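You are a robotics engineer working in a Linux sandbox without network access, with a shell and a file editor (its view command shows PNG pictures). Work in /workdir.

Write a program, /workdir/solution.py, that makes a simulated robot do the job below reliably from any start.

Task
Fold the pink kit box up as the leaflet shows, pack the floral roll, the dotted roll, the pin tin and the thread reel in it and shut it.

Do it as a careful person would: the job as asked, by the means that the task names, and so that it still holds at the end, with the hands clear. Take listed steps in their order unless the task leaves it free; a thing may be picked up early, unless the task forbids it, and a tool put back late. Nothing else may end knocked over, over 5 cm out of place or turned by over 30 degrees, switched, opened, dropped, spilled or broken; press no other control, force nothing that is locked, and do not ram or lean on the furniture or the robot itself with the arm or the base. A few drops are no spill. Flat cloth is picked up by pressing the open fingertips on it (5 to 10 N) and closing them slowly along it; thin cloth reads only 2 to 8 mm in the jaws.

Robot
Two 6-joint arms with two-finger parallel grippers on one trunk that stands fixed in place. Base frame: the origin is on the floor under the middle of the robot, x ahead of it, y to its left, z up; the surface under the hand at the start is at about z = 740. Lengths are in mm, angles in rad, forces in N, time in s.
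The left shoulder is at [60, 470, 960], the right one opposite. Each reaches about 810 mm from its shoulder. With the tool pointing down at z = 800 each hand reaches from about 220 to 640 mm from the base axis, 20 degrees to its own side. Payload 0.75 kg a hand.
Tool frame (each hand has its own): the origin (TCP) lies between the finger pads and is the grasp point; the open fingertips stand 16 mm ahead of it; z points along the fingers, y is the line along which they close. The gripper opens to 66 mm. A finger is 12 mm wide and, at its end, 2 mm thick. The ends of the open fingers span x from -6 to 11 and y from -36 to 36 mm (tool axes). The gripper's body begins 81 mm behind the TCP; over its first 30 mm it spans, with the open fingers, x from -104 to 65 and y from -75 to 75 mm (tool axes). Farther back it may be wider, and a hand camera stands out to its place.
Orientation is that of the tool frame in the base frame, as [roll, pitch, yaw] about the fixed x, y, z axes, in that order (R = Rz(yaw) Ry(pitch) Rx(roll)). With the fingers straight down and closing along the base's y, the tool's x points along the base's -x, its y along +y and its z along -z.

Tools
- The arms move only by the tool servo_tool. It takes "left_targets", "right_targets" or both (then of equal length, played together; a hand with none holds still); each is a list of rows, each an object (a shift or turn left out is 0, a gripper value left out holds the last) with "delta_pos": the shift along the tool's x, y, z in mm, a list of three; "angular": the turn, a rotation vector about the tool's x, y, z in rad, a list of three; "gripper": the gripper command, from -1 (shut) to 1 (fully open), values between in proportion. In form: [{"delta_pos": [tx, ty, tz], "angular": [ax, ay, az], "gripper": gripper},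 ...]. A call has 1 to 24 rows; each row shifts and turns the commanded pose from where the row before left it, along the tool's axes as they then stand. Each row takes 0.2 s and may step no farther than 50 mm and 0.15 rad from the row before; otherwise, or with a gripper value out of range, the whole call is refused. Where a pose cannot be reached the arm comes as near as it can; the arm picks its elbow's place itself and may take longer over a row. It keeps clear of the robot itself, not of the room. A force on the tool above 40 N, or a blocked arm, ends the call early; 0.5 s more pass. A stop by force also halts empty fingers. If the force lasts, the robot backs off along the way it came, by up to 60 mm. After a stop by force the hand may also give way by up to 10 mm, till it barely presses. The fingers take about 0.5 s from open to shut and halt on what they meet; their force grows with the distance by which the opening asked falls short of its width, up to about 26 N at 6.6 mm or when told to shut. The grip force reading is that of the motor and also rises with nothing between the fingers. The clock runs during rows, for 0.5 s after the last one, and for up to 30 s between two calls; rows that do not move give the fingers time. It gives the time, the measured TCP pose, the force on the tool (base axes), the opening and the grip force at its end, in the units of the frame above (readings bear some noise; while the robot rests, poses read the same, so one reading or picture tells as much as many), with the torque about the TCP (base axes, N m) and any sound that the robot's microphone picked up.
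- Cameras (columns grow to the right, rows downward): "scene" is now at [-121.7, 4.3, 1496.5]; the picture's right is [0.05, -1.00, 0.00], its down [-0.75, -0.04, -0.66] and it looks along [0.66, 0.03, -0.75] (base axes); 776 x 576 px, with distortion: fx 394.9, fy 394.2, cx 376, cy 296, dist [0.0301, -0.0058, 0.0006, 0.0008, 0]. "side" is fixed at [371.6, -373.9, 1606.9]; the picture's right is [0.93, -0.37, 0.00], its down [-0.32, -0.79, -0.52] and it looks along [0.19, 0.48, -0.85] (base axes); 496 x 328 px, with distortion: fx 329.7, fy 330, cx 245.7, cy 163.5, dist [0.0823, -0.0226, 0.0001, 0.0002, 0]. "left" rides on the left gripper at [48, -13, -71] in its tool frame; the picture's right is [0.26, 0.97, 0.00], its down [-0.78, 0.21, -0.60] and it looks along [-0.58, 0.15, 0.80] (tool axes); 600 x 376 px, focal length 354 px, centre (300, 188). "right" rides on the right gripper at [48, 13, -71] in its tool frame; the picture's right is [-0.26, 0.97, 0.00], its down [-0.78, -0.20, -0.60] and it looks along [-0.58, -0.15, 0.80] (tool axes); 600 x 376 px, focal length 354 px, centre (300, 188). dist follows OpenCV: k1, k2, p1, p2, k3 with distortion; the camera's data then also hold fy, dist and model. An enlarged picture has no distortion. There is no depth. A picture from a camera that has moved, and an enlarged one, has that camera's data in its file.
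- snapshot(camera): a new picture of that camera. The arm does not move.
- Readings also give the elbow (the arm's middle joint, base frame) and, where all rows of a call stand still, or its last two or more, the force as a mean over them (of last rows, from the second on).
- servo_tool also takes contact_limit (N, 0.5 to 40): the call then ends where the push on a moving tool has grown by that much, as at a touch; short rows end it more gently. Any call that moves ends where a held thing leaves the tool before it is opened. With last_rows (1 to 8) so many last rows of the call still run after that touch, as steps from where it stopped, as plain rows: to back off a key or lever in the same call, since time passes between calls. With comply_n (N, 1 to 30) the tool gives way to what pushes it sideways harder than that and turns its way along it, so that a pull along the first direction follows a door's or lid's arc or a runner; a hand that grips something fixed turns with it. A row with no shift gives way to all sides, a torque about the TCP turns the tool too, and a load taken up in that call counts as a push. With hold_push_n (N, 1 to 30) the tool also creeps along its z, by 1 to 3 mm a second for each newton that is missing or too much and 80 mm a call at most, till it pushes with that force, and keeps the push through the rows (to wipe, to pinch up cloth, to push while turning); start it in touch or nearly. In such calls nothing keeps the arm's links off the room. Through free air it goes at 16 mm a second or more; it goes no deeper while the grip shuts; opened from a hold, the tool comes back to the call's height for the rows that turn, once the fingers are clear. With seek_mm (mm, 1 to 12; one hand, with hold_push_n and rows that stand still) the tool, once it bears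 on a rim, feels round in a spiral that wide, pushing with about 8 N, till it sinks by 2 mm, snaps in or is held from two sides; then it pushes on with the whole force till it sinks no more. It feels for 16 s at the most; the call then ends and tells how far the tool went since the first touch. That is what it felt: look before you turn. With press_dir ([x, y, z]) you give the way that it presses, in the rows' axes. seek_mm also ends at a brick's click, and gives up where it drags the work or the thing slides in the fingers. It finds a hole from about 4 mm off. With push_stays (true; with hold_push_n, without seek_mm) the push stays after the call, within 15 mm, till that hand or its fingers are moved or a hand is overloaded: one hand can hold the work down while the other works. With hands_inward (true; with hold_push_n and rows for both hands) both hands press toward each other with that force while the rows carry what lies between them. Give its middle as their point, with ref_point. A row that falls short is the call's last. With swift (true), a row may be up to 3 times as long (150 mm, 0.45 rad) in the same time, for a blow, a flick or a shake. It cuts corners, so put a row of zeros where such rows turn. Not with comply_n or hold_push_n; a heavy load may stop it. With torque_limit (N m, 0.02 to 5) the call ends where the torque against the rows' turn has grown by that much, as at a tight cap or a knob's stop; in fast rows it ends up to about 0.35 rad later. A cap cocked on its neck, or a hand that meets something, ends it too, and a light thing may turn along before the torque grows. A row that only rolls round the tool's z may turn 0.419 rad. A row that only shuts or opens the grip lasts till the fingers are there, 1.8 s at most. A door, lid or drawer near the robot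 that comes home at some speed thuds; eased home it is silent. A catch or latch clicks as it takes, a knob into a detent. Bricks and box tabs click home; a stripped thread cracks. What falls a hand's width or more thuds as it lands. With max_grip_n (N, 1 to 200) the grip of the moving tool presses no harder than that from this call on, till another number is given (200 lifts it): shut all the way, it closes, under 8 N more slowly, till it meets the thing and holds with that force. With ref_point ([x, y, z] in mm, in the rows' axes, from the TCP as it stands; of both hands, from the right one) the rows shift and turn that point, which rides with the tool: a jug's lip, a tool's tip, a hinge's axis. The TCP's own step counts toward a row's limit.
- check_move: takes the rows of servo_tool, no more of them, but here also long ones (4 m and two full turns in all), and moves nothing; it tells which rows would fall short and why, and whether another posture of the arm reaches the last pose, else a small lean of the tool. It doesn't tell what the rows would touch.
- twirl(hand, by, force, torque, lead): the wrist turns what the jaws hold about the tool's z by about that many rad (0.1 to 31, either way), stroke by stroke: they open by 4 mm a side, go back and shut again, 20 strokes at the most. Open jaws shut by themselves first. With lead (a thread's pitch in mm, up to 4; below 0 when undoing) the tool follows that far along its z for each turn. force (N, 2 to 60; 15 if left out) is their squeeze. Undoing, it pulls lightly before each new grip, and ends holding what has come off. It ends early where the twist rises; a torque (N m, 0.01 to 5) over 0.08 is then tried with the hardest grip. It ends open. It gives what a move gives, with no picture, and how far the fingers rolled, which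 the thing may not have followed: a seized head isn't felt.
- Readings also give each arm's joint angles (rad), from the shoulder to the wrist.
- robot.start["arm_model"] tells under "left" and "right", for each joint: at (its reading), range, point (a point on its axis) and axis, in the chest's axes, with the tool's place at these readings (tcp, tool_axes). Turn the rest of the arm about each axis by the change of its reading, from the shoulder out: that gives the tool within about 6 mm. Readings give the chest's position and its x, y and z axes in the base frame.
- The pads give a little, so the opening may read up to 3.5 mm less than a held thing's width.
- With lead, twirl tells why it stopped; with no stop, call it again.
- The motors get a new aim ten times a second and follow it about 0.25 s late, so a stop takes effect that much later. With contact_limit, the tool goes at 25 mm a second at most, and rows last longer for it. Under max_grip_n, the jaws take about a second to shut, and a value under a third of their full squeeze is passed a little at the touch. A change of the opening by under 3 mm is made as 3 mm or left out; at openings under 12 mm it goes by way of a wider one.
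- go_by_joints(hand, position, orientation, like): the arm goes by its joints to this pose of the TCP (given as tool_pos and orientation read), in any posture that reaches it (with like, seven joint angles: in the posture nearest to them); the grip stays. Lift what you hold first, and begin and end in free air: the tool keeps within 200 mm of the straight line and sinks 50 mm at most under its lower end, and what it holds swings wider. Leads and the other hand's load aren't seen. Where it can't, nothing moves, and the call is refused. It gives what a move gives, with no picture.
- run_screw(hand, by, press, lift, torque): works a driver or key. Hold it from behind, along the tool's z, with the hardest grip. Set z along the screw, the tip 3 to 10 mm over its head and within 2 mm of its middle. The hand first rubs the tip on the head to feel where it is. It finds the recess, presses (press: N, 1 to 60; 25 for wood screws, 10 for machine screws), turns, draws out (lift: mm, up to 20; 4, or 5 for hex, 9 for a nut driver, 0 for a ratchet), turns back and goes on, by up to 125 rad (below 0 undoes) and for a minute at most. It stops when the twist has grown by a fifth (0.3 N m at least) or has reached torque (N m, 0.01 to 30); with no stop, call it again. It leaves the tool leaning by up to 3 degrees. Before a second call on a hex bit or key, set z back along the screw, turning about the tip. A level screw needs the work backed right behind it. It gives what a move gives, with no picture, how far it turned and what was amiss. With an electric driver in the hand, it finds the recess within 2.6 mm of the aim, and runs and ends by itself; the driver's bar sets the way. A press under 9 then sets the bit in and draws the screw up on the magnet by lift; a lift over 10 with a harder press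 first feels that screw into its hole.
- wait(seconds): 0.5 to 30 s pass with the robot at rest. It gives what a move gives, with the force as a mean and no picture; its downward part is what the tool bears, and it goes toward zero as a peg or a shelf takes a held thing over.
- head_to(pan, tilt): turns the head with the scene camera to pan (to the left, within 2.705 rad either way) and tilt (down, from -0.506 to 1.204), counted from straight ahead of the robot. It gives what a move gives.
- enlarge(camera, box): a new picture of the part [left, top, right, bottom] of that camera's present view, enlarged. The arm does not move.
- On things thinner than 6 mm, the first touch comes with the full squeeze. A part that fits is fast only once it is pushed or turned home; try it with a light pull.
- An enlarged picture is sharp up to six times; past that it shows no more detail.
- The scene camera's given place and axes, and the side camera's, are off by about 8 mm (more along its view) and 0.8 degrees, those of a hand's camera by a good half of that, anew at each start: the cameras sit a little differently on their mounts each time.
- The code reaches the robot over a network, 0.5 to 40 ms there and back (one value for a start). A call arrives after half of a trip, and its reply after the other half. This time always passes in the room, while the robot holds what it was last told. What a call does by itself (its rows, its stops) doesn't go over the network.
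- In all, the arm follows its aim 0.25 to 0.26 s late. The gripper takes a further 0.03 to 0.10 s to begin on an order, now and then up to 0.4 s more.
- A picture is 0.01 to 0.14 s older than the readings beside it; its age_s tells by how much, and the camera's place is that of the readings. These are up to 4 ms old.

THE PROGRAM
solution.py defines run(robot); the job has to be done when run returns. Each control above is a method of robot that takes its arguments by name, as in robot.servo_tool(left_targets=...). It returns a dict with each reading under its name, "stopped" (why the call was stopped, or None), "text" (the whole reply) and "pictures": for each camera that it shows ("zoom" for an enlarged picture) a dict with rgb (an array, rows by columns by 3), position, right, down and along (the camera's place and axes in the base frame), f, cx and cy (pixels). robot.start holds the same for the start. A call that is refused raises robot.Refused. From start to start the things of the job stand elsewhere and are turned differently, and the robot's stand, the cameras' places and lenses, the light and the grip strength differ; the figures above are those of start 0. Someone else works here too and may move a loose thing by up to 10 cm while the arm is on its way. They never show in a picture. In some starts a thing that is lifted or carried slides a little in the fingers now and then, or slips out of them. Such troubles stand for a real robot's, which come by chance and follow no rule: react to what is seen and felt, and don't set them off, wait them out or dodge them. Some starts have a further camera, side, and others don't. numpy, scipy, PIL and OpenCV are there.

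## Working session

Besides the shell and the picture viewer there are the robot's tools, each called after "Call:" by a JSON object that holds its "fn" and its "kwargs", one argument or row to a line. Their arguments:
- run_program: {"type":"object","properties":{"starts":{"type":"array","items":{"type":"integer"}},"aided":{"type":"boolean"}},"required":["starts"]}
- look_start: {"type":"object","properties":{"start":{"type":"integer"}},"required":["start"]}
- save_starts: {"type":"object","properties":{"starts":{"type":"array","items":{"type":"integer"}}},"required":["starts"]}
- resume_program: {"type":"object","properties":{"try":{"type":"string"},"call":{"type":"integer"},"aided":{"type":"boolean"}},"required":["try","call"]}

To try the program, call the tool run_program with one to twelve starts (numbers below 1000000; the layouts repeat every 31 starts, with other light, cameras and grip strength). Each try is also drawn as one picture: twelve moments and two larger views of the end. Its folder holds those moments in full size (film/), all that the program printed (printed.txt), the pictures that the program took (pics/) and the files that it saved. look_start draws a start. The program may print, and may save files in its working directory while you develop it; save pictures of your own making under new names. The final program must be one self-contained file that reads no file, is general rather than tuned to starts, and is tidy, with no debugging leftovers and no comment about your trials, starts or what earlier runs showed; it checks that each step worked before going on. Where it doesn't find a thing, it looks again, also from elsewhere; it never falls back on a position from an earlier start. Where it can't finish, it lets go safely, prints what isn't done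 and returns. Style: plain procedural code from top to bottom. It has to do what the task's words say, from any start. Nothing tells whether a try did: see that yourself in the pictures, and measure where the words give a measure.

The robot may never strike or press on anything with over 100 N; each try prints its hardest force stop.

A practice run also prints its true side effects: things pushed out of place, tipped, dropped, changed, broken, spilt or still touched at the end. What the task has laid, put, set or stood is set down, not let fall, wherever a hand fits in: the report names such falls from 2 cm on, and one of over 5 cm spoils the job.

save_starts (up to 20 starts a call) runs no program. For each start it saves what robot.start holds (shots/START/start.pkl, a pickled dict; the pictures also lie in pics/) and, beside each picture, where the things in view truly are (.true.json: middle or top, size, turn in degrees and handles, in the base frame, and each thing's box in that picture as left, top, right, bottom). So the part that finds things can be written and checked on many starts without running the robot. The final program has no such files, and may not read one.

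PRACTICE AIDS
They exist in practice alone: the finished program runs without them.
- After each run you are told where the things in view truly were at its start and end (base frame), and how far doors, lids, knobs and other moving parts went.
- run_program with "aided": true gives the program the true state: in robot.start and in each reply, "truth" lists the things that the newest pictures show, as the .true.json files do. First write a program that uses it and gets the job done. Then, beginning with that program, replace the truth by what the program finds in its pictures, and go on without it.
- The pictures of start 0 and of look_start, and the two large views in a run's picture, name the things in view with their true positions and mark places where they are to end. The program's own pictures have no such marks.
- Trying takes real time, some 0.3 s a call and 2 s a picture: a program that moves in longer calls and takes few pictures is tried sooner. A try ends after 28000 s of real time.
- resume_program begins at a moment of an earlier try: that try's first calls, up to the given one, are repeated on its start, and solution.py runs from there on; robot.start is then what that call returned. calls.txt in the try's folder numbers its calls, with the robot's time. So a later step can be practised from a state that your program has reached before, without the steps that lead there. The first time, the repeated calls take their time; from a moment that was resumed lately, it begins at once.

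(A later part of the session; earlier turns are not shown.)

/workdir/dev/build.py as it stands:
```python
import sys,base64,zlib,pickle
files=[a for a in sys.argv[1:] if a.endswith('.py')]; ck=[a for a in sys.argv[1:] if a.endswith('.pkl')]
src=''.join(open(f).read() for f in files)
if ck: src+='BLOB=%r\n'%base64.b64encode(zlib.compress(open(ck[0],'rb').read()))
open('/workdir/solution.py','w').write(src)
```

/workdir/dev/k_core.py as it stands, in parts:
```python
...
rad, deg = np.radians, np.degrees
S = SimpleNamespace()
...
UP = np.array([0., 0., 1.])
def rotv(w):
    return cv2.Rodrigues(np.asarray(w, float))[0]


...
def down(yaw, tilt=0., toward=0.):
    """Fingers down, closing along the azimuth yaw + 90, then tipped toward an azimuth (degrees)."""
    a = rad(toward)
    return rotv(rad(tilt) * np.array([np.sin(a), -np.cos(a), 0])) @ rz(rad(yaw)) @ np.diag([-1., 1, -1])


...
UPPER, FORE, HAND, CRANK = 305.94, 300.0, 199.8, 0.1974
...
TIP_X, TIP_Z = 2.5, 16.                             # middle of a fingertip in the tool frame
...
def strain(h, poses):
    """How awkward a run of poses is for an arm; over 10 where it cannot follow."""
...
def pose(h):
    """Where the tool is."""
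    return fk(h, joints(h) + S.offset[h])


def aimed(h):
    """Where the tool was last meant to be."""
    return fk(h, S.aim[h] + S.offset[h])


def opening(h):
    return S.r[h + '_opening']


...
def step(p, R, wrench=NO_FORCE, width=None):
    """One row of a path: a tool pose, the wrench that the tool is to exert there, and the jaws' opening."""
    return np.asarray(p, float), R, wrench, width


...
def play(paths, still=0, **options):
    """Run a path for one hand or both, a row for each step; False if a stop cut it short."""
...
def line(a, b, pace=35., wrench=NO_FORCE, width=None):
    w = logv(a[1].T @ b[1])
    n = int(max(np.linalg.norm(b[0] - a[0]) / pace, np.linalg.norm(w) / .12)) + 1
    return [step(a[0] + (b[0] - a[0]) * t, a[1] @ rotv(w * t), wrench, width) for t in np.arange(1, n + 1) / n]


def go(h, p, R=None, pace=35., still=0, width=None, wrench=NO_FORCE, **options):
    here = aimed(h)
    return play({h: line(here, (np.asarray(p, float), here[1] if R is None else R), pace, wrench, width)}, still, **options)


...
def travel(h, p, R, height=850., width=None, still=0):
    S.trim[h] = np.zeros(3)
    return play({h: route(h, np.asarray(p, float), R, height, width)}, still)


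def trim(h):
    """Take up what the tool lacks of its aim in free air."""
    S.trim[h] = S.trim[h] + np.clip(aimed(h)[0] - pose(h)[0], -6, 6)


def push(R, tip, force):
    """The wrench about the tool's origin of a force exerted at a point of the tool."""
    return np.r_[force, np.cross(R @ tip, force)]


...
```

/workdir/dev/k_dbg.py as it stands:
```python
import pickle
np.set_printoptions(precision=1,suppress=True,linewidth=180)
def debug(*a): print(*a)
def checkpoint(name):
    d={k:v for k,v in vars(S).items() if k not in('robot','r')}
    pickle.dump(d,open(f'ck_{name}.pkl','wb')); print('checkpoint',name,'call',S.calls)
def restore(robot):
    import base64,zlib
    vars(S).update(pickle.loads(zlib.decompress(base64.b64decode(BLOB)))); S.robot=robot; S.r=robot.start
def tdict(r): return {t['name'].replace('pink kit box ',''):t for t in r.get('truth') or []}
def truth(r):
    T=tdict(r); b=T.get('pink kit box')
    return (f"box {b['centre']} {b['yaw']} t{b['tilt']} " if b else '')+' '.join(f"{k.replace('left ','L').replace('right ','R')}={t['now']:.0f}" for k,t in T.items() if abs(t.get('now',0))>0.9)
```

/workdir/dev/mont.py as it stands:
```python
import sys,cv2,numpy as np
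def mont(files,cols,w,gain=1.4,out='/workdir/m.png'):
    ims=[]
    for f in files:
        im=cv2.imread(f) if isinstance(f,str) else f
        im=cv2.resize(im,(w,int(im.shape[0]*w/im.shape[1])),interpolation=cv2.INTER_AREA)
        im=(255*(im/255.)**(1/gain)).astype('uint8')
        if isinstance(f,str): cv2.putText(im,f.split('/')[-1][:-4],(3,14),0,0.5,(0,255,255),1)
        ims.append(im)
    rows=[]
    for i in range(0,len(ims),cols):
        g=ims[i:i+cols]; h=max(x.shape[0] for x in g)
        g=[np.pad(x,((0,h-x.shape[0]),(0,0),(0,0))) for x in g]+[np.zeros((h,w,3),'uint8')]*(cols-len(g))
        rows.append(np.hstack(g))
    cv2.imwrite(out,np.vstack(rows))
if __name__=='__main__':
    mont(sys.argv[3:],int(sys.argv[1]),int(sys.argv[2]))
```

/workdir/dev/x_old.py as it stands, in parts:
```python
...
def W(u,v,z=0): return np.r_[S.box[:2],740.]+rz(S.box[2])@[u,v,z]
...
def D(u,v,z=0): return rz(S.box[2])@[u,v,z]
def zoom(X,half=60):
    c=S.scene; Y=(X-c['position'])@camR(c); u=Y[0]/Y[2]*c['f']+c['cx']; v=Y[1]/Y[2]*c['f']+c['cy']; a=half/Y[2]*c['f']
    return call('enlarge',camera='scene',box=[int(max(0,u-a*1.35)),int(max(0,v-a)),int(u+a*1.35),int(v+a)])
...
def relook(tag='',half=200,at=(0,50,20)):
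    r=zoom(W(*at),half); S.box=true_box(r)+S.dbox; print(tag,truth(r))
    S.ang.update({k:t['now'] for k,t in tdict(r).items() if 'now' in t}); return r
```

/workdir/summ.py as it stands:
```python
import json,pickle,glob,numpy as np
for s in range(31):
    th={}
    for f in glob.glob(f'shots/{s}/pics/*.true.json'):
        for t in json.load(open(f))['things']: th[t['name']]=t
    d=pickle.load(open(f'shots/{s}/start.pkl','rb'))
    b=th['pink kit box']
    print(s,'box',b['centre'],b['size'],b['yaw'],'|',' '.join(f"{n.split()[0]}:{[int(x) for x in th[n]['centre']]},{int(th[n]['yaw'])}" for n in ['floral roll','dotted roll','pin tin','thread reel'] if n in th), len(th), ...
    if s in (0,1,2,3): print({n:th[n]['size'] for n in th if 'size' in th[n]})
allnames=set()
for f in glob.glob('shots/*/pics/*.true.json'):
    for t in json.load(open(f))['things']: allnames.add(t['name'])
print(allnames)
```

View /workdir/start0/pics/000_scene.png

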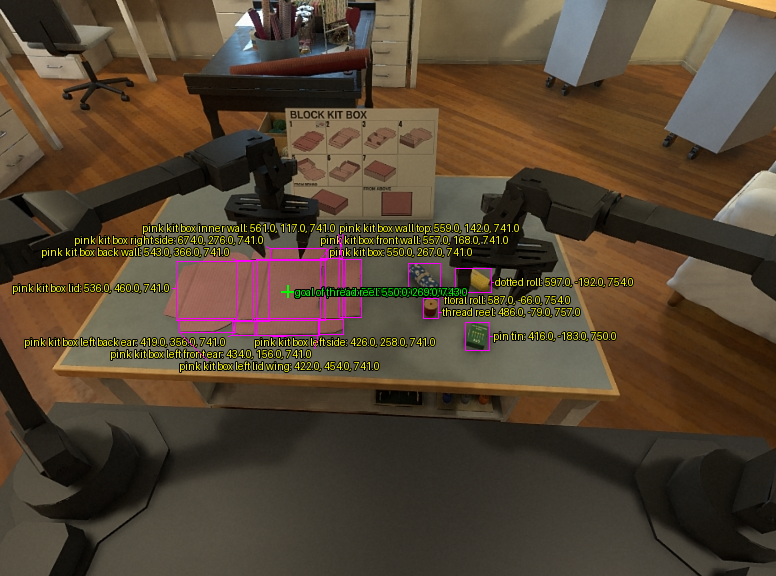

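```bash
cd /workdir; ls runs; ls runs/022_start23 runs/022_start23/pics | head -50; cat runs/022_start23/printed.txt; cat dev/a8.py dev/a9.py dev/e14.py dev/e15.py; python3 summ.py | head -40
```

```text
003_start0
004_start18
005_start18
005_start49
006_start18
006_start5
007_start27
008_start27
009_start27
010_start0
010_start35
011_start27
012_start27
013_start27
014_start27
015_start27
016_start27
017_start27
018_start27
019_start23
020_start23
021_start23
022_start23
runs/022_start23:
calls.txt
film
film.png
pics
printed.txt
solution.py

runs/022_start23/pics:
064_left.json
064_left.png
077_left.json
077_left.png
089_left.json
089_left.png
098_left.json
098_left.png
111_left.json
111_left.png
123_left.json
123_left.png
136_left.json
136_left.png
148_left.json
148_left.png
155_left.json
155_left.png
167_left.json
167_left.png
179_left.json
179_left.png
189_left.json
189_left.png
skew15 lat0 N11 0(l8.2 r7 z27 w54.1 F9) 3(l7.1 r8 z25 w54.1 F9) 6(l7.6 r9 z25 w54.1 F9) 9(l8.0 r9 z25 w53.8 F9) 12(l7.5 r9 z24 w53.8 F8) 15(l5.8 r7 z26 w53.6 F9) moved 2  
skew15 lat3 N11 0(l13.5 r14 z30 w54.9 F10) 3(l11.4 r12 z27 w54.7 F8) 6(l13.0 r14 z29 w54.7 F9) 9(l12.2 r14 z27 w54.5 F9) 12(l11.9 r14 z26 w54.3 F9) 15(l11.3 r13 z26 w54.1 F9) moved 2  
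skew15 lat-3 N11 0(l2.8 r2 z26 w55.5 F10) 3(l2.4 r3 z24 w55.3 F9) 6(l1.3 r3 z23 w55.3 F8) 9(l1.7 r3 z23 w54.9 F8) SLIP moved -2  
STOP stopped in row 2 (left hand): the force on the tool passed its limit at 48 N (the readings are from after the stop); the commanded pose is now the measured one
skew15 lat-6 N11 0(l-3.4 r-4 z23 w55.3 F9) 3(l-4.1 r-3 z23 w55.3 F9) SLIP moved -7  Lside=1
skew-15 lat0 N11 0(l7.6 r5 z23 w50.9 F9) 3(l6.8 r8 z20 w50.7 F10) 6(l5.8 r7 z20 w50.7 F10) 9(l6.2 r8 z21 w50.5 F9) 12(l7.6 r9 z22 w50.4 F10) 15(l7.7 r10 z22 w50.2 F9) moved 3  
skew-15 lat3 N11 0(l11.1 r9 z21 w51.9 F10) 3(l9.7 r11 z21 w51.3 F9) 6(l9.6 r11 z20 w51.1 F10) 9(l8.0 r10 z16 w51.1 F9) 12(l7.7 r9 z14 w50.4 F8) 15(l8.4 r10 z15 w50.2 F9) moved 4  
skew-15 lat-3 N11 0(l1.3 r2 z23 w51.9 F9) 3(l1.7 r3 z23 w51.9 F9) 6(l0.7 r2 z21 w51.9 F9) 9(l1.2 r3 z23 w51.7 F10) 12(l0.3 r2 z21 w51.5 F9) 15(l1.3 r3 z22 w51.3 F9) moved 2  
skew-15 lat-6 N11 0(l-4.3 r-5 z20 w50.0 F9) 3(l-3.5 r-2 z20 w49.8 F8) 6(l-3.5 r-2 z20 w49.6 F9) 9(l-4.4 r-3 z19 w49.6 F10) 12(l-4.7 r-3 z18 w49.6 F9) SLIP moved -3  
skew0 lat0 N11 SLIP moved 3  
skew0 lat3 N11 0(l12.3 r11 z22 w50.2 F9) 3(l10.0 r11 z20 w50.0 F10) 6(l9.2 r10 z21 w50.0 F9) 9(l10.1 r12 z21 w49.8 F9) 12(l9.7 r11 z22 w49.8 F9) 15(l9.6 r11 z20 w49.6 F9) moved 4  
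skew0 lat-3 N11 0(l-0.6 r0 z19 w51.7 F9) 3(l-1.7 r-1 z18 w51.5 F9) 6(l-1.3 r-1 z19 w51.3 F9) 9(l0.2 r2 z16 w51.1 F9) 12(l-0.8 r1 z17 w51.1 F9) 15(l-0.9 r1 z17 w50.7 F9) moved -0  
skew0 lat-6 N11 0(l-3.0 r-3 z23 w47.9 F9) 3(l-3.4 r-2 z23 w47.9 F9) 6(l-3.4 r-2 z23 w47.7 F8) SLIP moved 0  
exec(open('k_core.py').read()); exec(open('k_dbg.py').read()); exec(open('vis1.py').read()); exec(open('x_old.py').read())
import glob,sys
np.set_printoptions(precision=2)
NOM={h:(np.array([48,-13*s,-71.]),orth(np.array([[.256*s,-.7758,-.5767],[.9667,.2055*s,.1527*s],[0,-.5966,.8025]]))) for h,s in SIGN.items()}
def pts(w=66):
    xa,xc,t,s1,s2,s3,s4=7.3,-2.35,2.55,.25,.29,.26,.05; out=[]; k=np.linspace(2,20,6)[:,None]
    for s in (1,-1):
        y=s*w/2
        out+= [np.array([xa,y+s*t,16])+k*[s1,s*s2,-1], np.array([xc,y,16])+np.linspace(.15,.85,5)[:,None]*[xa-xc,0,0], np.array([xc,y,16])+k*[-s3,s*s4,-1]]
    return np.vstack(out)
def field(g):
    g=cv2.GaussianBlur(g.astype('f4'),(0,0),.8); bg=np.percentile(g[:200,150:450],50); fg=np.median(np.r_[g[300:,:60].ravel(),g[300:,540:].ravel()])
    m=g<fg+.5*(bg-fg); m=np.pad(m,((0,1),(1,1)),constant_values=True)
    lab,n=ndi.label(m); m=ndi.binary_fill_holes(lab==lab[-1,5])[:-1,1:-1]
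    return ndi.distance_transform_edt(~m)-ndi.distance_transform_edt(m)+np.where(m,.5,-.5)
def grav(h,q):
    p,R,J,e,w=chain(h,q); s=shoulder(h); pv=np.array([s,s,e,w,w,w]); g=np.zeros(6)
    for last,mass,at in ((1,.8,s+(e-s)*.65),(3,.9,(e+w)/2),(5,.75,p+R@[-15,0,-115])): g[:last+1]+=np.sum(J[3:].T*np.cross(at-pv,[0,0,-9.81e-3*mass]),1)[:last+1]
    return g
def test(run,ck):
    d=pickle.load(open(f'../runs/{run}/{ck}','rb')); views=d['views']; tb=d['box']-d['dbox']
    F={h:field(np.max([cv2.imread(f).max(2) for f in sorted(glob.glob(f'../runs/{run}/pics/*_{h}.png'))],0)) for h in HANDS}; P=pts()
    for h in HANDS:
      V=[(joints(h,r),grav(h,joints(h,r)),c,f) for hh,r,c,f in views if hh==h]; c=V[0][2]
      for name,sg,sb,fing,sbox in (('plain',1e-7,1e-7,0,50),('fing',1e-7,1e-7,1,50),('fing+sag',1,1e-7,1,50),('fing+play',1e-7,1,1,50),('both',1,1,1,50),('both truebox',1,1,1,.3)):
        sig=np.r_[[.03]*6,[4]*3,[.006]*3,sbox,sbox,sbox/250,sg*np.array([1e-5,.003,.005,.01,.01,.02]),sb*np.array([1e-5,1e-5,1e-5,.005,.005,.005])]
        def res(y):
            x=y*sig; box=tb+x[12:15]; out=[y]; pc,Rc=NOM[h][0]+x[6:9],rotv(x[9:12])@NOM[h][1]
            u=proj(c,pc,Rc,P); out.append(fing*ndi.map_coordinates(F[h],[u[:,1],u[:,0]],order=1,mode='nearest')/1.5)
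            for q,g,_,(p,R,L) in V:
                p1,R1=fk(h,q+x[:6]+x[15:21]*g+x[21:27]*np.tanh(g/.03)); p1,R1=in_box(p1+R1@pc,R1@Rc,box); out.append(L@np.r_[p1-p,logv(R1@R.T)])
            return np.concatenate(out)
        s=least_squares(res,np.zeros(27),loss='soft_l1',f_scale=2); x=s.x*sig
        print(h[0],name,'cost %.0f'%s.cost,'off',deg(x[:6]),'mount',x[6:9],deg(x[9:12]),'box',x[12:15]*[1,1,57],*(['sag',deg(x[16:21])] if sg==1 else []),*(['play',deg(x[24:])] if sb==1 else []))
if __name__=='__main__': test('019_start23','ck_cal.pkl')
from a8 import *
run='019_start23'; d=pickle.load(open(f'../runs/{run}/ck_cal.pkl','rb')); tb=d['box']-d['dbox']; P=pts()
F={h:field(np.max([cv2.imread(f).max(2) for f in sorted(glob.glob(f'../runs/{run}/pics/*_{h}.png'))],0)) for h in HANDS}
sig=np.r_[([.03]*6+[4]*3+[.006]*3)*2,50,50,.2]; V=[(h,joints(h,r),f) for h,r,c,f in d['views']]; c=d['views'][0][2]
def res(y):
    x=y*sig; out=[y]
    for h,a in zip(HANDS,(x[:12],x[12:24])):
        pc,Rc=NOM[h][0]+a[6:9],rotv(a[9:])@NOM[h][1]; u=proj(c,pc,Rc,P); out.append(ndi.map_coordinates(F[h],[u[:,1],u[:,0]],order=1,mode='nearest')/1.5)
        for hh,q,(p,R,L) in V:
            if hh==h: p1,R1=fk(h,q+a[:6]); p1,R1=in_box(p1+R1@pc,R1@Rc,tb+x[24:]); out.append(L@np.r_[p1-p,logv(R1@R.T)])
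    return np.concatenate(out)
s=least_squares(res,np.zeros(27),loss='soft_l1',f_scale=2); x=s.x*sig; print(s.cost,x[24:])
d['offset']={'left':x[:6],'right':x[12:18]}; d['mount']={'left':x[6:12],'right':x[18:24]}; d['box']=tb+x[24:]; d['dbox']=x[24:]; d['views']=[]
pickle.dump(d,open('ck23.pkl','wb'))
def run(robot):
    begin(robot); S.views=[]; S.ang={}
    S.scene={k:v for k,v in robot.start['pictures']['scene'].items() if k!='rgb'}
    S.box=true_box(robot.start); b0=S.box.copy()
    travel('right',[330,-330,950],down(0)); calibrate('left',9); travel('left',[330,450,950],down(0)); calibrate('right',8)
    print(solve_cal(),S.box[:2],deg(S.box[2])); S.dbox=S.box-b0
    np.set_printoptions(precision=2)
    for h in HANDS: print(deg(S.offset[h]),S.mount[h][:3],deg(S.mount[h][3:]))
    travel('right',[330,-330,950],down(0)); checkpoint('cal')
def run(robot):
    restore(robot); h='left'
    for s in (-1,1):
        lift(h,(s*101.5,20),(s,0),45.7,look=True); relook('lifted'); k='left side' if s<0 else 'right side'
        if S.ang[k]>35: stand(h,(s*101.5,20),(s,0),S.ang[k],108,look=True); relook('stood')
    travel(h,[330,480,950],down(0)); relook('end'); checkpoint('sides')
0 box [550.0, 267.0, 741.0] [203.0, 153.0, 3.0] 4.0 | floral:[587, -66, 754],-55 dotted:[597, -192, 754],-45 pin:[416, -183, 750],-107 thread:[486, -79, 757],-180 16 [0.1, -0.0, 960.3] ['scene', 'right', 'left', 'side']
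{'pink kit box': [203.0, 153.0, 3.0], 'floral roll': [36.0, 100.0, 28.0], 'pink kit box inside': [176.0, 116.0], 'dotted roll': [36.0, 100.0, 28.0], 'pin tin': [40.0, 58.0, 20.0], 'thread reel': [32.0, 32.0, 34.0]}
1 box [367.0, 251.0, 741.0] [203.0, 153.0, 3.0] -10.0 | floral:[446, -67, 754],-73 dotted:[370, -201, 754],104 pin:[260, -169, 750],-126 thread:[338, -105, 757],168 16 [0.1, 0.3, 960.1] ['scene', 'right', 'left', 'side']
{'pink kit box': [203.0, 153.0, 3.0], 'floral roll': [36.0, 100.0, 28.0], 'pink kit box inside': [176.0, 116.0], 'dotted roll': [36.0, 100.0, 28.0], 'pin tin': [40.0, 58.0, 20.0], 'thread reel': [32.0, 32.0, 34.0]}
2 box [394.0, 224.0, 741.0] [203.0, 153.0, 3.0] -71.0 | floral:[510, -2, 754],-66 dotted:[464, -139, 754],97 pin:[331, -125, 750],-96 thread:[316, -40, 757],-166 16 [0.1, -0.1, 959.9] ['scene', 'right', 'left', 'side']
{'pink kit box': [203.0, 153.0, 3.0], 'floral roll': [36.0, 100.0, 28.0], 'pink kit box inside': [176.0, 116.0], 'dotted roll': [36.0, 100.0, 28.0], 'pin tin': [40.0, 58.0, 20.0], 'thread reel': [32.0, 32.0, 34.0]}
3 box [360.0, 323.0, 741.0] [203.0, 153.0, 3.0] 35.0 | floral:[445, -17, 754],-75 dotted:[451, -133, 754],59 pin:[262, -133, 750],-83 thread:[307, -38, 757],-148 16 [-0.1, -0.0, 960.1] ['scene', 'right', 'left', 'side']
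{'pink kit box': [203.0, 153.0, 3.0], 'floral roll': [36.0, 100.0, 28.0], 'pink kit box inside': [176.0, 116.0], 'dotted roll': [36.0, 100.0, 28.0], 'pin tin': [40.0, 58.0, 20.0], 'thread reel': [32.0, 32.0, 34.0]}
4 box [506.0, 218.0, 741.0] [203.0, 153.0, 3.0] 0.0 | floral:[567, -110, 754],72 dotted:[536, -186, 754],96 pin:[434, -146, 750],-99 thread:[371, -64, 757],-149 16 [0.3, 0.1, 960.1] ['scene', 'right', 'left', 'side']
5 box [313.0, 300.0, 741.0] [203.0, 153.0, 3.0] -81.0 | floral:[422, 34, 754],33 dotted:[392, -101, 754],8 pin:[288, -53, 750],-113 thread:[277, 33, 757],-157 16 [-0.1, 0.0, 960.0] ['scene', 'right', 'left', 'side']
6 box [337.0, 288.0, 741.0] [203.0, 153.0, 3.0] -66.0 | floral:[377, 52, 754],144 dotted:[492, -29, 754],-15 pin:[269, -93, 750],-95 thread:[270, 18, 757],170 16 [0.2, -0.1, 960.0] ['scene', 'right', 'left', 'side']
7 box [537.0, 308.0, 741.0] [203.0, 153.0, 3.0] -23.0 | floral:[563, 17, 754],86 dotted:[606, -72, 754],-69 pin:[454, -50, 750],-114 thread:[446, 27, 757],-173 13 [0.0, -0.2, 960.0] ['scene', 'right', 'left', 'side']
8 box [320.0, 413.0, 741.0] [203.0, 153.0, 3.0] 18.0 | floral:[435, 94, 754],66 dotted:[485, -51, 754],-147 pin:[325, -7, 750],-87 thread:[321, 75, 757],166 16 [-0.1, -0.2, 960.0] ['scene', 'right', 'left', 'side']
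9 box [508.0, 176.0, 741.0] [203.0, 153.0, 3.0] 8.0 | floral:[560, -101, 754],-148 dotted:[489, -249, 754],28 pin:[390, -250, 750],-112 thread:[392, -118, 757],177 14 [-0.1, -0.2, 959.9] ['scene', 'right', 'left', 'side']
10 box [435.0, 302.0, 741.0] [203.0, 153.0, 3.0] -14.0 | floral:[483, 47, 754],-84 dotted:[530, -42, 754],-56 pin:[329, -100, 750],-71 thread:[360, -1, 757],-174 16 [-0.0, 0.1, 959.9] ['scene', 'right', 'left', 'side']
11 box [376.0, 364.0, 741.0] [203.0, 153.0, 3.0] -57.0 | floral:[481, 45, 754],134 dotted:[496, -62, 754],-81 pin:[331, -64, 750],-93 thread:[384, 36, 757],166 16 [0.0, 0.1, 959.9] ['scene', 'right', 'left', 'side']
12 box [446.0, 244.0, 741.0] [203.0, 153.0, 3.0] 41.0 | floral:[453, -50, 754],-172 dotted:[500, -195, 754],-12 pin:[316, -161, 750],-93 thread:[369, -98, 757],-139 16 [0.0, 0.0, 960.1] ['scene', 'right', 'left', 'side']
13 box [369.0, 365.0, 741.0] [203.0, 153.0, 3.0] 26.0 | floral:[374, 53, 754],-21 dotted:[494, -83, 754],122 pin:[319, -97, 750],-84 thread:[296, 2, 757],-148 16 [0.0, -0.1, 960.0] ['scene', 'right', 'left', 'side']
14 box [453.0, 217.0, 741.0] [203.0, 153.0, 3.0] 26.0 | floral:[466, -114, 754],-122 dotted:[519, -252, 754],-66 pin:[310, -195, 750],-103 thread:[372, -101, 757],172 16 [0.0, 0.1, 959.8] ['scene', 'right', 'left', 'side']
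15 box [334.0, 178.0, 741.0] [203.0, 153.0, 3.0] 23.0 | floral:[436, -90, 754],105 dotted:[411, -192, 754],-160 pin:[274, -190, 750],-102 thread:[286, -54, 757],-148 16 [-0.1, -0.1, 960.2] ['scene', 'right', 'left', 'side']
16 box [422.0, 283.0, 741.0] [203.0, 153.0, 3.0] 45.0 | floral:[492, 46, 754],80 dotted:[443, -94, 754],2 pin:[296, -82, 750],-90 thread:[335, -6, 757],179 16 [0.2, 0.1, 960.0] ['scene', 'right', 'left', 'side']
17 box [339.0, 295.0, 741.0] [203.0, 153.0, 3.0] -19.0 | floral:[448, 28, 754],-97 dotted:[428, -77, 754],6 pin:[329, -104, 750],-64 thread:[261, -6, 757],-179 16 [0.1, -0.1, 960.0] ['scene', 'right', 'left', 'side']
18 box [384.0, 213.0, 741.0] [203.0, 153.0, 3.0] 9.0 | floral:[419, -18, 754],-70 dotted:[469, -130, 754],-56 pin:[337, -97, 750],-97 thread:[272, -6, 757],-178 16 [0.0, 0.1, 960.1] ['scene', 'right', 'left', 'side']
19 box [421.0, 248.0, 741.0] [203.0, 153.0, 3.0] 176.0 | floral:[430, -85, 754],-90 dotted:[406, -200, 754],-73 pin:[293, -168, 750],-84 thread:[273, -78, 757],157 16 [0.1, 0.0, 959.9] ['scene', 'right', 'left', 'side']
20 box [461.0, 159.0, 741.0] [203.0, 153.0, 3.0] 21.0 | floral:[464, -100, 754],104 dotted:[496, -190, 754],113 pin:[337, -172, 750],-108 thread:[351, -105, 757],171 16 [0.1, 0.0, 960.2] ['scene', 'right', 'left', 'side']
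21 box [330.0, 330.0, 741.0] [203.0, 153.0, 3.0] -93.0 | floral:[461, 79, 754],151 dotted:[428, -51, 754],-93 pin:[298, 6, 750],-91 thread:[276, 87, 757],-153 16 [0.1, 0.2, 959.9] ['scene', 'right', 'left', 'side']
22 box [385.0, 256.0, 741.0] [203.0, 153.0, 3.0] -42.0 | floral:[491, -41, 754],-83 dotted:[450, -130, 754],-140 pin:[322, -108, 750],-99 thread:[324, -22, 757],172 16 [0.2, 0.1, 959.9] ['scene', 'right', 'left', 'side']
23 box [433.0, 218.0, 741.0] [203.0, 153.0, 3.0] -5.0 | floral:[382, -68, 754],-16 dotted:[484, -190, 754],75 pin:[279, -169, 750],-100 thread:[299, -107, 757],174 14 [0.2, 0.0, 960.0] ['scene', 'right', 'left', 'side']
24 box [453.0, 213.0, 741.0] [203.0, 153.0, 3.0] 21.0 | floral:[535, -123, 754],173 dotted:[524, -224, 754],-102 pin:[334, -192, 750],-83 thread:[376, -117, 757],-141 16 [0.0, 0.1, 960.1] ['scene', 'right', 'left', 'side']
25 box [401.0, 349.0, 741.0] [203.0, 153.0, 3.0] 39.0 | floral:[451, 29, 754],105 dotted:[453, -93, 754],30 pin:[286, -88, 750],-112 thread:[269, 32, 757],-156 16 [-0.1, 0.0, 960.1] ['scene', 'right', 'left', 'side']
26 box [449.0, 350.0, 741.0] [203.0, 153.0, 3.0] -1.0 | floral:[552, 23, 754],-109 dotted:[558, -90, 754],7 pin:[441, -81, 750],-121 thread:[432, 37, 757],174 16 [0.1, 0.1, 959.8] ['scene', 'right', 'left', 'side']
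27 box [315.0, 170.0, 741.0] [203.0, 153.0, 3.0] -102.0 | floral:[422, -86, 754],93 dotted:[441, -198, 754],52 pin:[305, -154, 750],-84 thread:[305, -61, 757],176 16 [0.1, 0.0, 959.9] ['scene', 'right', 'left', 'side']
28 box [407.0, 340.0, 741.0] [203.0, 153.0, 3.0] -93.0 | floral:[470, 33, 754],46 dotted:[471, -60, 754],83 pin:[362, -104, 750],-74 thread:[320, -5, 757],-151 16 [0.1, -0.0, 960.0] ['scene', 'right', 'left', 'side']
29 box [396.0, 364.0, 741.0] [203.0, 153.0, 3.0] -167.0 | floral:[475, 19, 754],-80 dotted:[462, -72, 754],-52 pin:[312, -47, 750],-102 thread:[291, 24, 757],-159 16 [0.1, 0.0, 959.9] ['scene', 'right', 'left', 'side']
30 box [303.0, 237.0, 741.0] [203.0, 153.0, 3.0] -108.0 | floral:[481, -52, 754],36 dotted:[438, -201, 754],-54 pin:[324, -162, 750],-62 thread:[301, -93, 757],-173 16 [-0.1, 0.0, 960.0] ['scene', 'right', 'left', 'side']
{'pink kit box left front ear', 'pink kit box right front ear', 'pink kit box right back ear', 'pink kit box left back ear', 'pink kit box inner wall', 'pink kit box inside', 'pink kit box lid', 'pink kit box front wall', 'pink kit box left side', 'pink kit box back wall', 'dotted roll', 'pink kit box right side', 'floral roll', 'thread reel', 'pink kit box right lid wing', 'pin tin', 'pink kit box lid flap', 'pink kit box wall top', 'pink kit box left lid wing', 'pink kit box'}
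```

```bash
cd /workdir; ls pics | head -30; ls runs/003_start0/pics runs/004_start18/pics; cat shots/0/pics/*scene.true.json 2>/dev/null | head -c 6000; ls shots/0 shots/0/*
```

```text
runs/003_start0/pics:
000_left.json
000_left.png
000_right.json
000_right.png
000_scene.json
000_scene.png
000_side.json
000_side.png
002_scene.json
002_scene.png
003_zoom.json
003_zoom.png
004_zoom.json
004_zoom.png
005_zoom.json
005_zoom.png
006_zoom.json
006_zoom.png
007_zoom.json
007_zoom.png
008_zoom.json
008_zoom.png
009_zoom.json
009_zoom.png

runs/004_start18/pics:
000_left.json
000_left.png
000_right.json
000_right.png
000_scene.json
000_scene.png
000_side.json
000_side.png
034_zoom.json
034_zoom.png
035_left.json
035_left.png
038_zoom.json
038_zoom.png
039_left.json
039_left.png
041_zoom.json
041_zoom.png
042_left.json
042_left.png
045_zoom.json
045_zoom.png
046_left.json
046_left.png
048_zoom.json
048_zoom.png
049_left.json
049_left.png
{"time_s": 0.0, "things": [{"name": "pink kit box", "centre": [550.0, 267.0, 741.0], "size": [203.0, 153.0, 3.0], "yaw": 4.0, "tilt": 0, "foot_top_z": [740.0, 743.0], "box": [256, 259, 325, 320]}, {"name": "floral roll", "centre": [587.0, -66.0, 754.0], "size": [36.0, 100.0, 28.0], "yaw": -55.0, "tilt": 0, "foot_top_z": [740.0, 768.0], "box": [408, 263, 440, 294]}, {"name": "pink kit box inside", "top": [550.0, 269.0, 743.0], "size": [176.0, 116.0], "yaw": 4.0}, {"name": "dotted roll", "centre": [597.0, -192.0, 754.0], "size": [36.0, 100.0, 28.0], "yaw": -45.0, "tilt": 0, "foot_top_z": [740.0, 768.0], "box": [455, 268, 491, 292]}, {"name": "pin tin", "centre": [416.0, -183.0, 750.0], "size": [40.0, 58.0, 20.0], "yaw": -107.0, "tilt": 0, "foot_top_z": [740.0, 760.0], "box": [465, 322, 489, 350]}, {"name": "thread reel", "centre": [486.0, -79.0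, 757.0], "size": [32.0, 32.0, 34.0], "yaw": -180.0, "tilt": 0, "foot_top_z": [740.0, 774.0], "box": [423, 298, 438, 318]}, {"name": "pink kit box left side", "centre": [426.0, 258.0, 741.0], "moves": "turns", "axis": [-0.07, 1.0, 0.0], "pivot": [449.0, 259.0, 741.0], "now": 0.0, "shut_open": [90.0, 0.0], "box": [254, 318, 319, 335]}, {"name": "pink kit box left front ear", "centre": [434.0, 156.0, 741.0], "handles": [[445.0, 135.0, 741.0]], "moves": "turns", "axis": [-1.0, -0.07, 0.0], "pivot": [431.0, 185.0, 741.0], "now": -0.0, "shut_open": [90.0, 0.0], "box": [318, 319, 343, 334]}, {"name": "pink kit box left back ear", "centre": [419.0, 356.0, 741.0], "handles": [[427.0, 376.0, 741.0]], "moves": "turns", "axis": [1.0, 0.07, 0.0], "pivot": [420.0, 331.0, 741.0], "now": 0.0, "shut_open": [90.0, 0.0], "box": [232, 321, 257, 335]}, {"name": "pink kit box front wall", "centre": [557.0, 168.0, 741.0], "moves": "turns", "axis": [-1.0, -0.07, 0.0], "pivot": [556.0, 190.0, 741.0], "now": -0.0, "shut_open": [90.0, 0.0], "box": [320, 258, 342, 319]}, {"name": "pink kit box wall top", "centre": [559.0, 142.0, 741.0], "moves": "turns", "axis": [-1.0, -0.07, 0.0], "pivot": [559.0, 146.0, 741.0], "now": -0.0, "shut_open": [90.0, 0.0], "box": [339, 259, 345, 317]}, {"name": "pink kit box inner wall", "centre": [561.0, 117.0, 741.0], "handles": [[562.0, 103.0, 741.0]], "moves": "turns", "axis": [-1.0, -0.07, 0.0], "pivot": [559.0, 139.0, 741.0], "now": 0.0, "shut_open": [90.0, 0.0], "box": [342, 259, 361, 317]}, {"name": "pink kit box back wall", "centre": [543.0, 366.0, 741.0], "moves": "turns", "axis": [1.0, 0.07, 0.0], "pivot": [544.0, 343.0, 741.0], "now": -0.0, "shut_open": [90.0, 0.0], "box": [236, 260, 269, 321]}, {"name": "pink kit box left lid wing", "centre": [422.0, 454.0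, 741.0], "handles": [[409.0, 463.0, 741.0]], "moves": "turns", "axis": [-0.07, 1.0, 0.0], "pivot": [439.0, 453.0, 741.0], "now": 0.0, "shut_open": [90.0, 0.0], "box": [179, 318, 235, 332]}, {"name": "pink kit box right side", "centre": [674.0, 276.0, 741.0], "moves": "turns", "axis": [0.07, -1.0, 0.0], "pivot": [651.0, 274.0, 741.0], "now": 0.0, "shut_open": [90.0, 0.0], "box": [270, 248, 326, 260]}, {"name": "pink kit box lid", "centre": [536.0, 460.0, 741.0], "moves": "turns", "axis": [1.0, 0.07, 0.0], "pivot": [541.0, 388.0, 741.0], "now": 0.0, "shut_open": [90.0, 0.0], "box": [176, 261, 252, 320]}]}shots/0/start.pkl

shots/0:
pics
start.pkl

shots/0/pics:
000_left.json
000_left.png
000_left.true.json
000_right.json
000_right.png
000_right.true.json
000_scene.json
000_scene.png
000_scene.true.json
000_side.json
000_side.png
000_side.true.json
```

```bash
cd /workdir; python3 dev/mont.py 2 800 runs/003_start0/pics/00[3-6]_zoom.png
```

```text
(no output)
```

View /workdir/m.png

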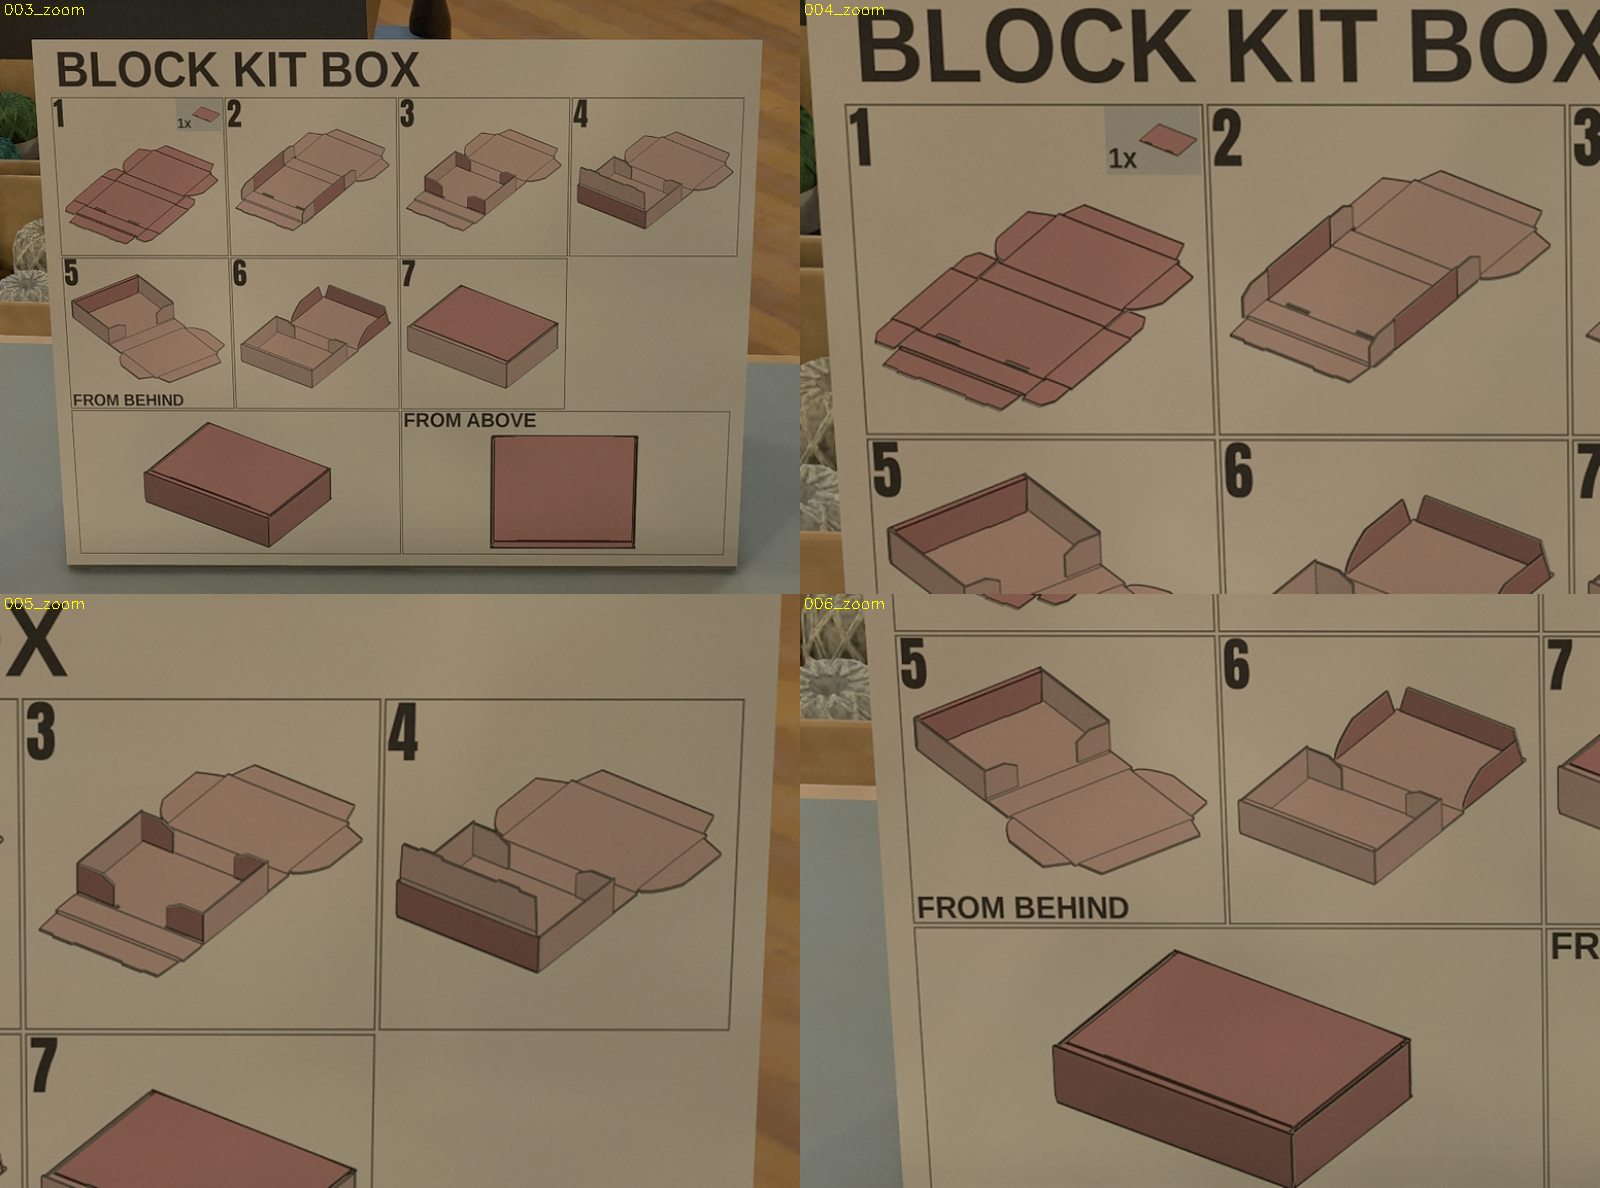

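```bash
cd /workdir/dev
cat > x_fold2.py <<'E'
def felt(h, tip):
    """The force that the tool exerts at a point: sideways from the wrist's moment, which has little friction."""
    p, R = pose(h)
    F = -np.array(S.r[h + '_force'])
    M = 1000 * -np.array(S.r[h + '_ft_torque']) + np.cross(HAND * R[:, 2], F)
    r = R @ (tip + [0, 0, HAND])
    return np.array([(M[1] + r[0] * F[2]) / r[2], (r[1] * F[2] - M[0]) / r[2], F[2]])


def fold(h, H, n, L, goal, d=12, skew=0, P=26, lat=6, N1=6, sq=5.5, name='', top=28, N=14):
    out = D(*n); axis = np.cross(out, UP); az = deg(np.arctan2(out[1], out[0]))
    foot = W(*H, 3) - out * d
    cost, s = min((strain(h, [(foot + 16 * UP, rotv(axis * rad(t)) @ down(az - 90 * s + skew)) for t in (0, -4, 15, 33)]), s) for s in (1, -1))
    R0 = down(az - 90 * s + skew); c = np.cos(rad(skew))
    tip = lambda t, w: np.array([TIP_X, -s * (w / 2 + (2.5 if t > 0 else 0)), TIP_Z])
    F = -.65 * P * UP
    def way(t, w, width=None, z=0, k=1):
        R = rotv(axis * rad(t)) @ R0
        return step(foot + z * UP - out * (2.5 if t > 0 else 0) - R @ tip(t, w), R, push(R, tip(t, w), F * k), width)
    def show(tag):
        p, R = pose(h); w = opening(h); t = deg(np.arcsin(R[:, 2] @ out)); f = felt(h, tip(t, w)); I = p + R @ tip(0, w) - foot
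        print('   %s t%.1f w%.1f g%.0f l%.1f s%.1f z%.0f I(%.1f %.1f)' % (tag, t, w, S.r[h + '_gripper_force'], -f @ out, f @ axis, -f[2], I @ out, I[2]), truth(zoom(W(*H, 20), 80))[33:] if tag[0] == '*' else '')
    def settle(t, w, l):
        for _ in range(3):
            e = -P * UP - l * out - felt(h, tip(t, w))
            if abs(e[2]) < 2.5 and np.hypot(*e[:2]) < 1.5: break
            F[:] += .55 * e
            play({h: [way(t, w)]}, still=1)
    E = lambda a: np.array([L * np.cos(rad(a)) + 1.5 * np.sin(rad(a)) + d, L * np.sin(rad(a)) - 1.5 * np.cos(rad(a)) - 1.5])
    span = lambda a, t: E(a) @ [np.cos(rad(t)), np.sin(rad(t))]
    deep = lambda a, t: E(a) @ [-np.sin(rad(t)), np.cos(rad(t))]
    A = np.arange(0, 130, .5)
    carried = lambda a, t0, t: A[np.argmin([abs(deep(x, t) - deep(a, t0)) + 99 * (x > t + 75) for x in A])]
    t0 = -deg(np.arcsin(3.4 / (L + d))); w = min(65, L + d + 6)
    print(name, 'cost %.1f' % cost)
    travel(h, *way(t0, w, z=27)[:2], width=w); go(h, *way(t0, w, z=6)[:2], pace=12, still=1); trim(h)
    play({h: [way(t0, w, z=3, k=0), way(t0, w, k=0), way(t0, w, k=.5), way(t0, w)]}, still=1); show('pressed')
    settle(t0, w, lat); show('settled')
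    play({h: [way(t0, L + d, 0)]}, still=5, max_grip_n=N1); show('closed'); w0 = opening(h)
    play({h: [way(t0 + 1.5, w0, w0 - sq)]}, still=1); settle(t0 + 1.5, w0, lat); show('unload')
    play({h: [way(t0 + 1.5, w0)]}, still=1, max_grip_n=200); show('squeezed')
    for ts in ((1, 4, 7), (10, 13, 16), (19, 22)):
        play({h: [way(t, w0 - t / 15) for t in ts]}); show(('*' if ts[-1] == 22 else '') + 'lift')
    ok = S.r[h + '_gripper_force'] > 5 and opening(h) > w0 - 5
    a = carried(0, t0, 22) - 15.6; t = 22; wn = opening(h); t0 += 1
    while ok:
        w = span(a, t0) + 6
        play({h: [way(t, wn + 4, wn + 4), way(t, max(w, wn + 8), max(w, wn + 8))] + [way(x, w, w) for x in np.linspace(t, t0, 6)[1:]]}, still=1)
        settle(t0, w, 3)
        play({h: [way(t0, w - 6, 0)]}, still=4, max_grip_n=N1); show('*bite a=%.0f w=%.1f' % (a, span(a, t0)))
        last = a > 48
        t = goal + 15.6 + 3 - 90 if last else top
        ts = np.linspace(t0, t, 8)[1:]; As = [carried(a, t0, x) for x in ts]
        if last:
            ws = [span(x, y) for x, y in zip(As, ts)]; ws += list(np.arange(ws[-1] - 4, d, -4)) + [span(t + 87, t)]; ts = list(ts) + [t] * 20
        else: ws = [span(x, y) for x, y in zip(As, ts)]
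        play({h: [way(x, y, max(12, y - 7)) for x, y in zip(ts, ws)]}, still=1, max_grip_n=N)
        if last: play({h: [way(t, ws[-1], 0)]}, still=3)
        show('*stroke a=%.0f w=%.1f' % (As[-1], ws[-1])); wn = opening(h); a = As[-1] - 15.6
        if last: break
    w = min(65, wn + 26)
    play({h: [way(t, x, x) for x in np.linspace(wn, w, 5)[1:]] + [way(t, w, k=.4), way(t, w, k=0), way(t, w, z=5, k=0)]})
    t = min(t, max(goal - 90, 0)); play({h: line(aimed(h), way(t, w, z=20)[:2], 15) + line(way(t, w, z=20), way(t, w, z=60), 20)})
    relook('after')
E
cat > e18.py <<'E'
def run(robot):
    restore(robot); h='left'
    fold(h,(-101.5,10),(-1,0),45.7,89,name='left side')
    fold(h,(0,264.7),(0,1),36.8,104,name='flap')
    fold(h,(-97.3,205),(-1,0),37.7,104,name='left wing')
E
python3 build.py k_core.py k_dbg.py vis1.py x_old.py x_fold2.py e18.py ck23.pkl
```

```text
(no output)
```

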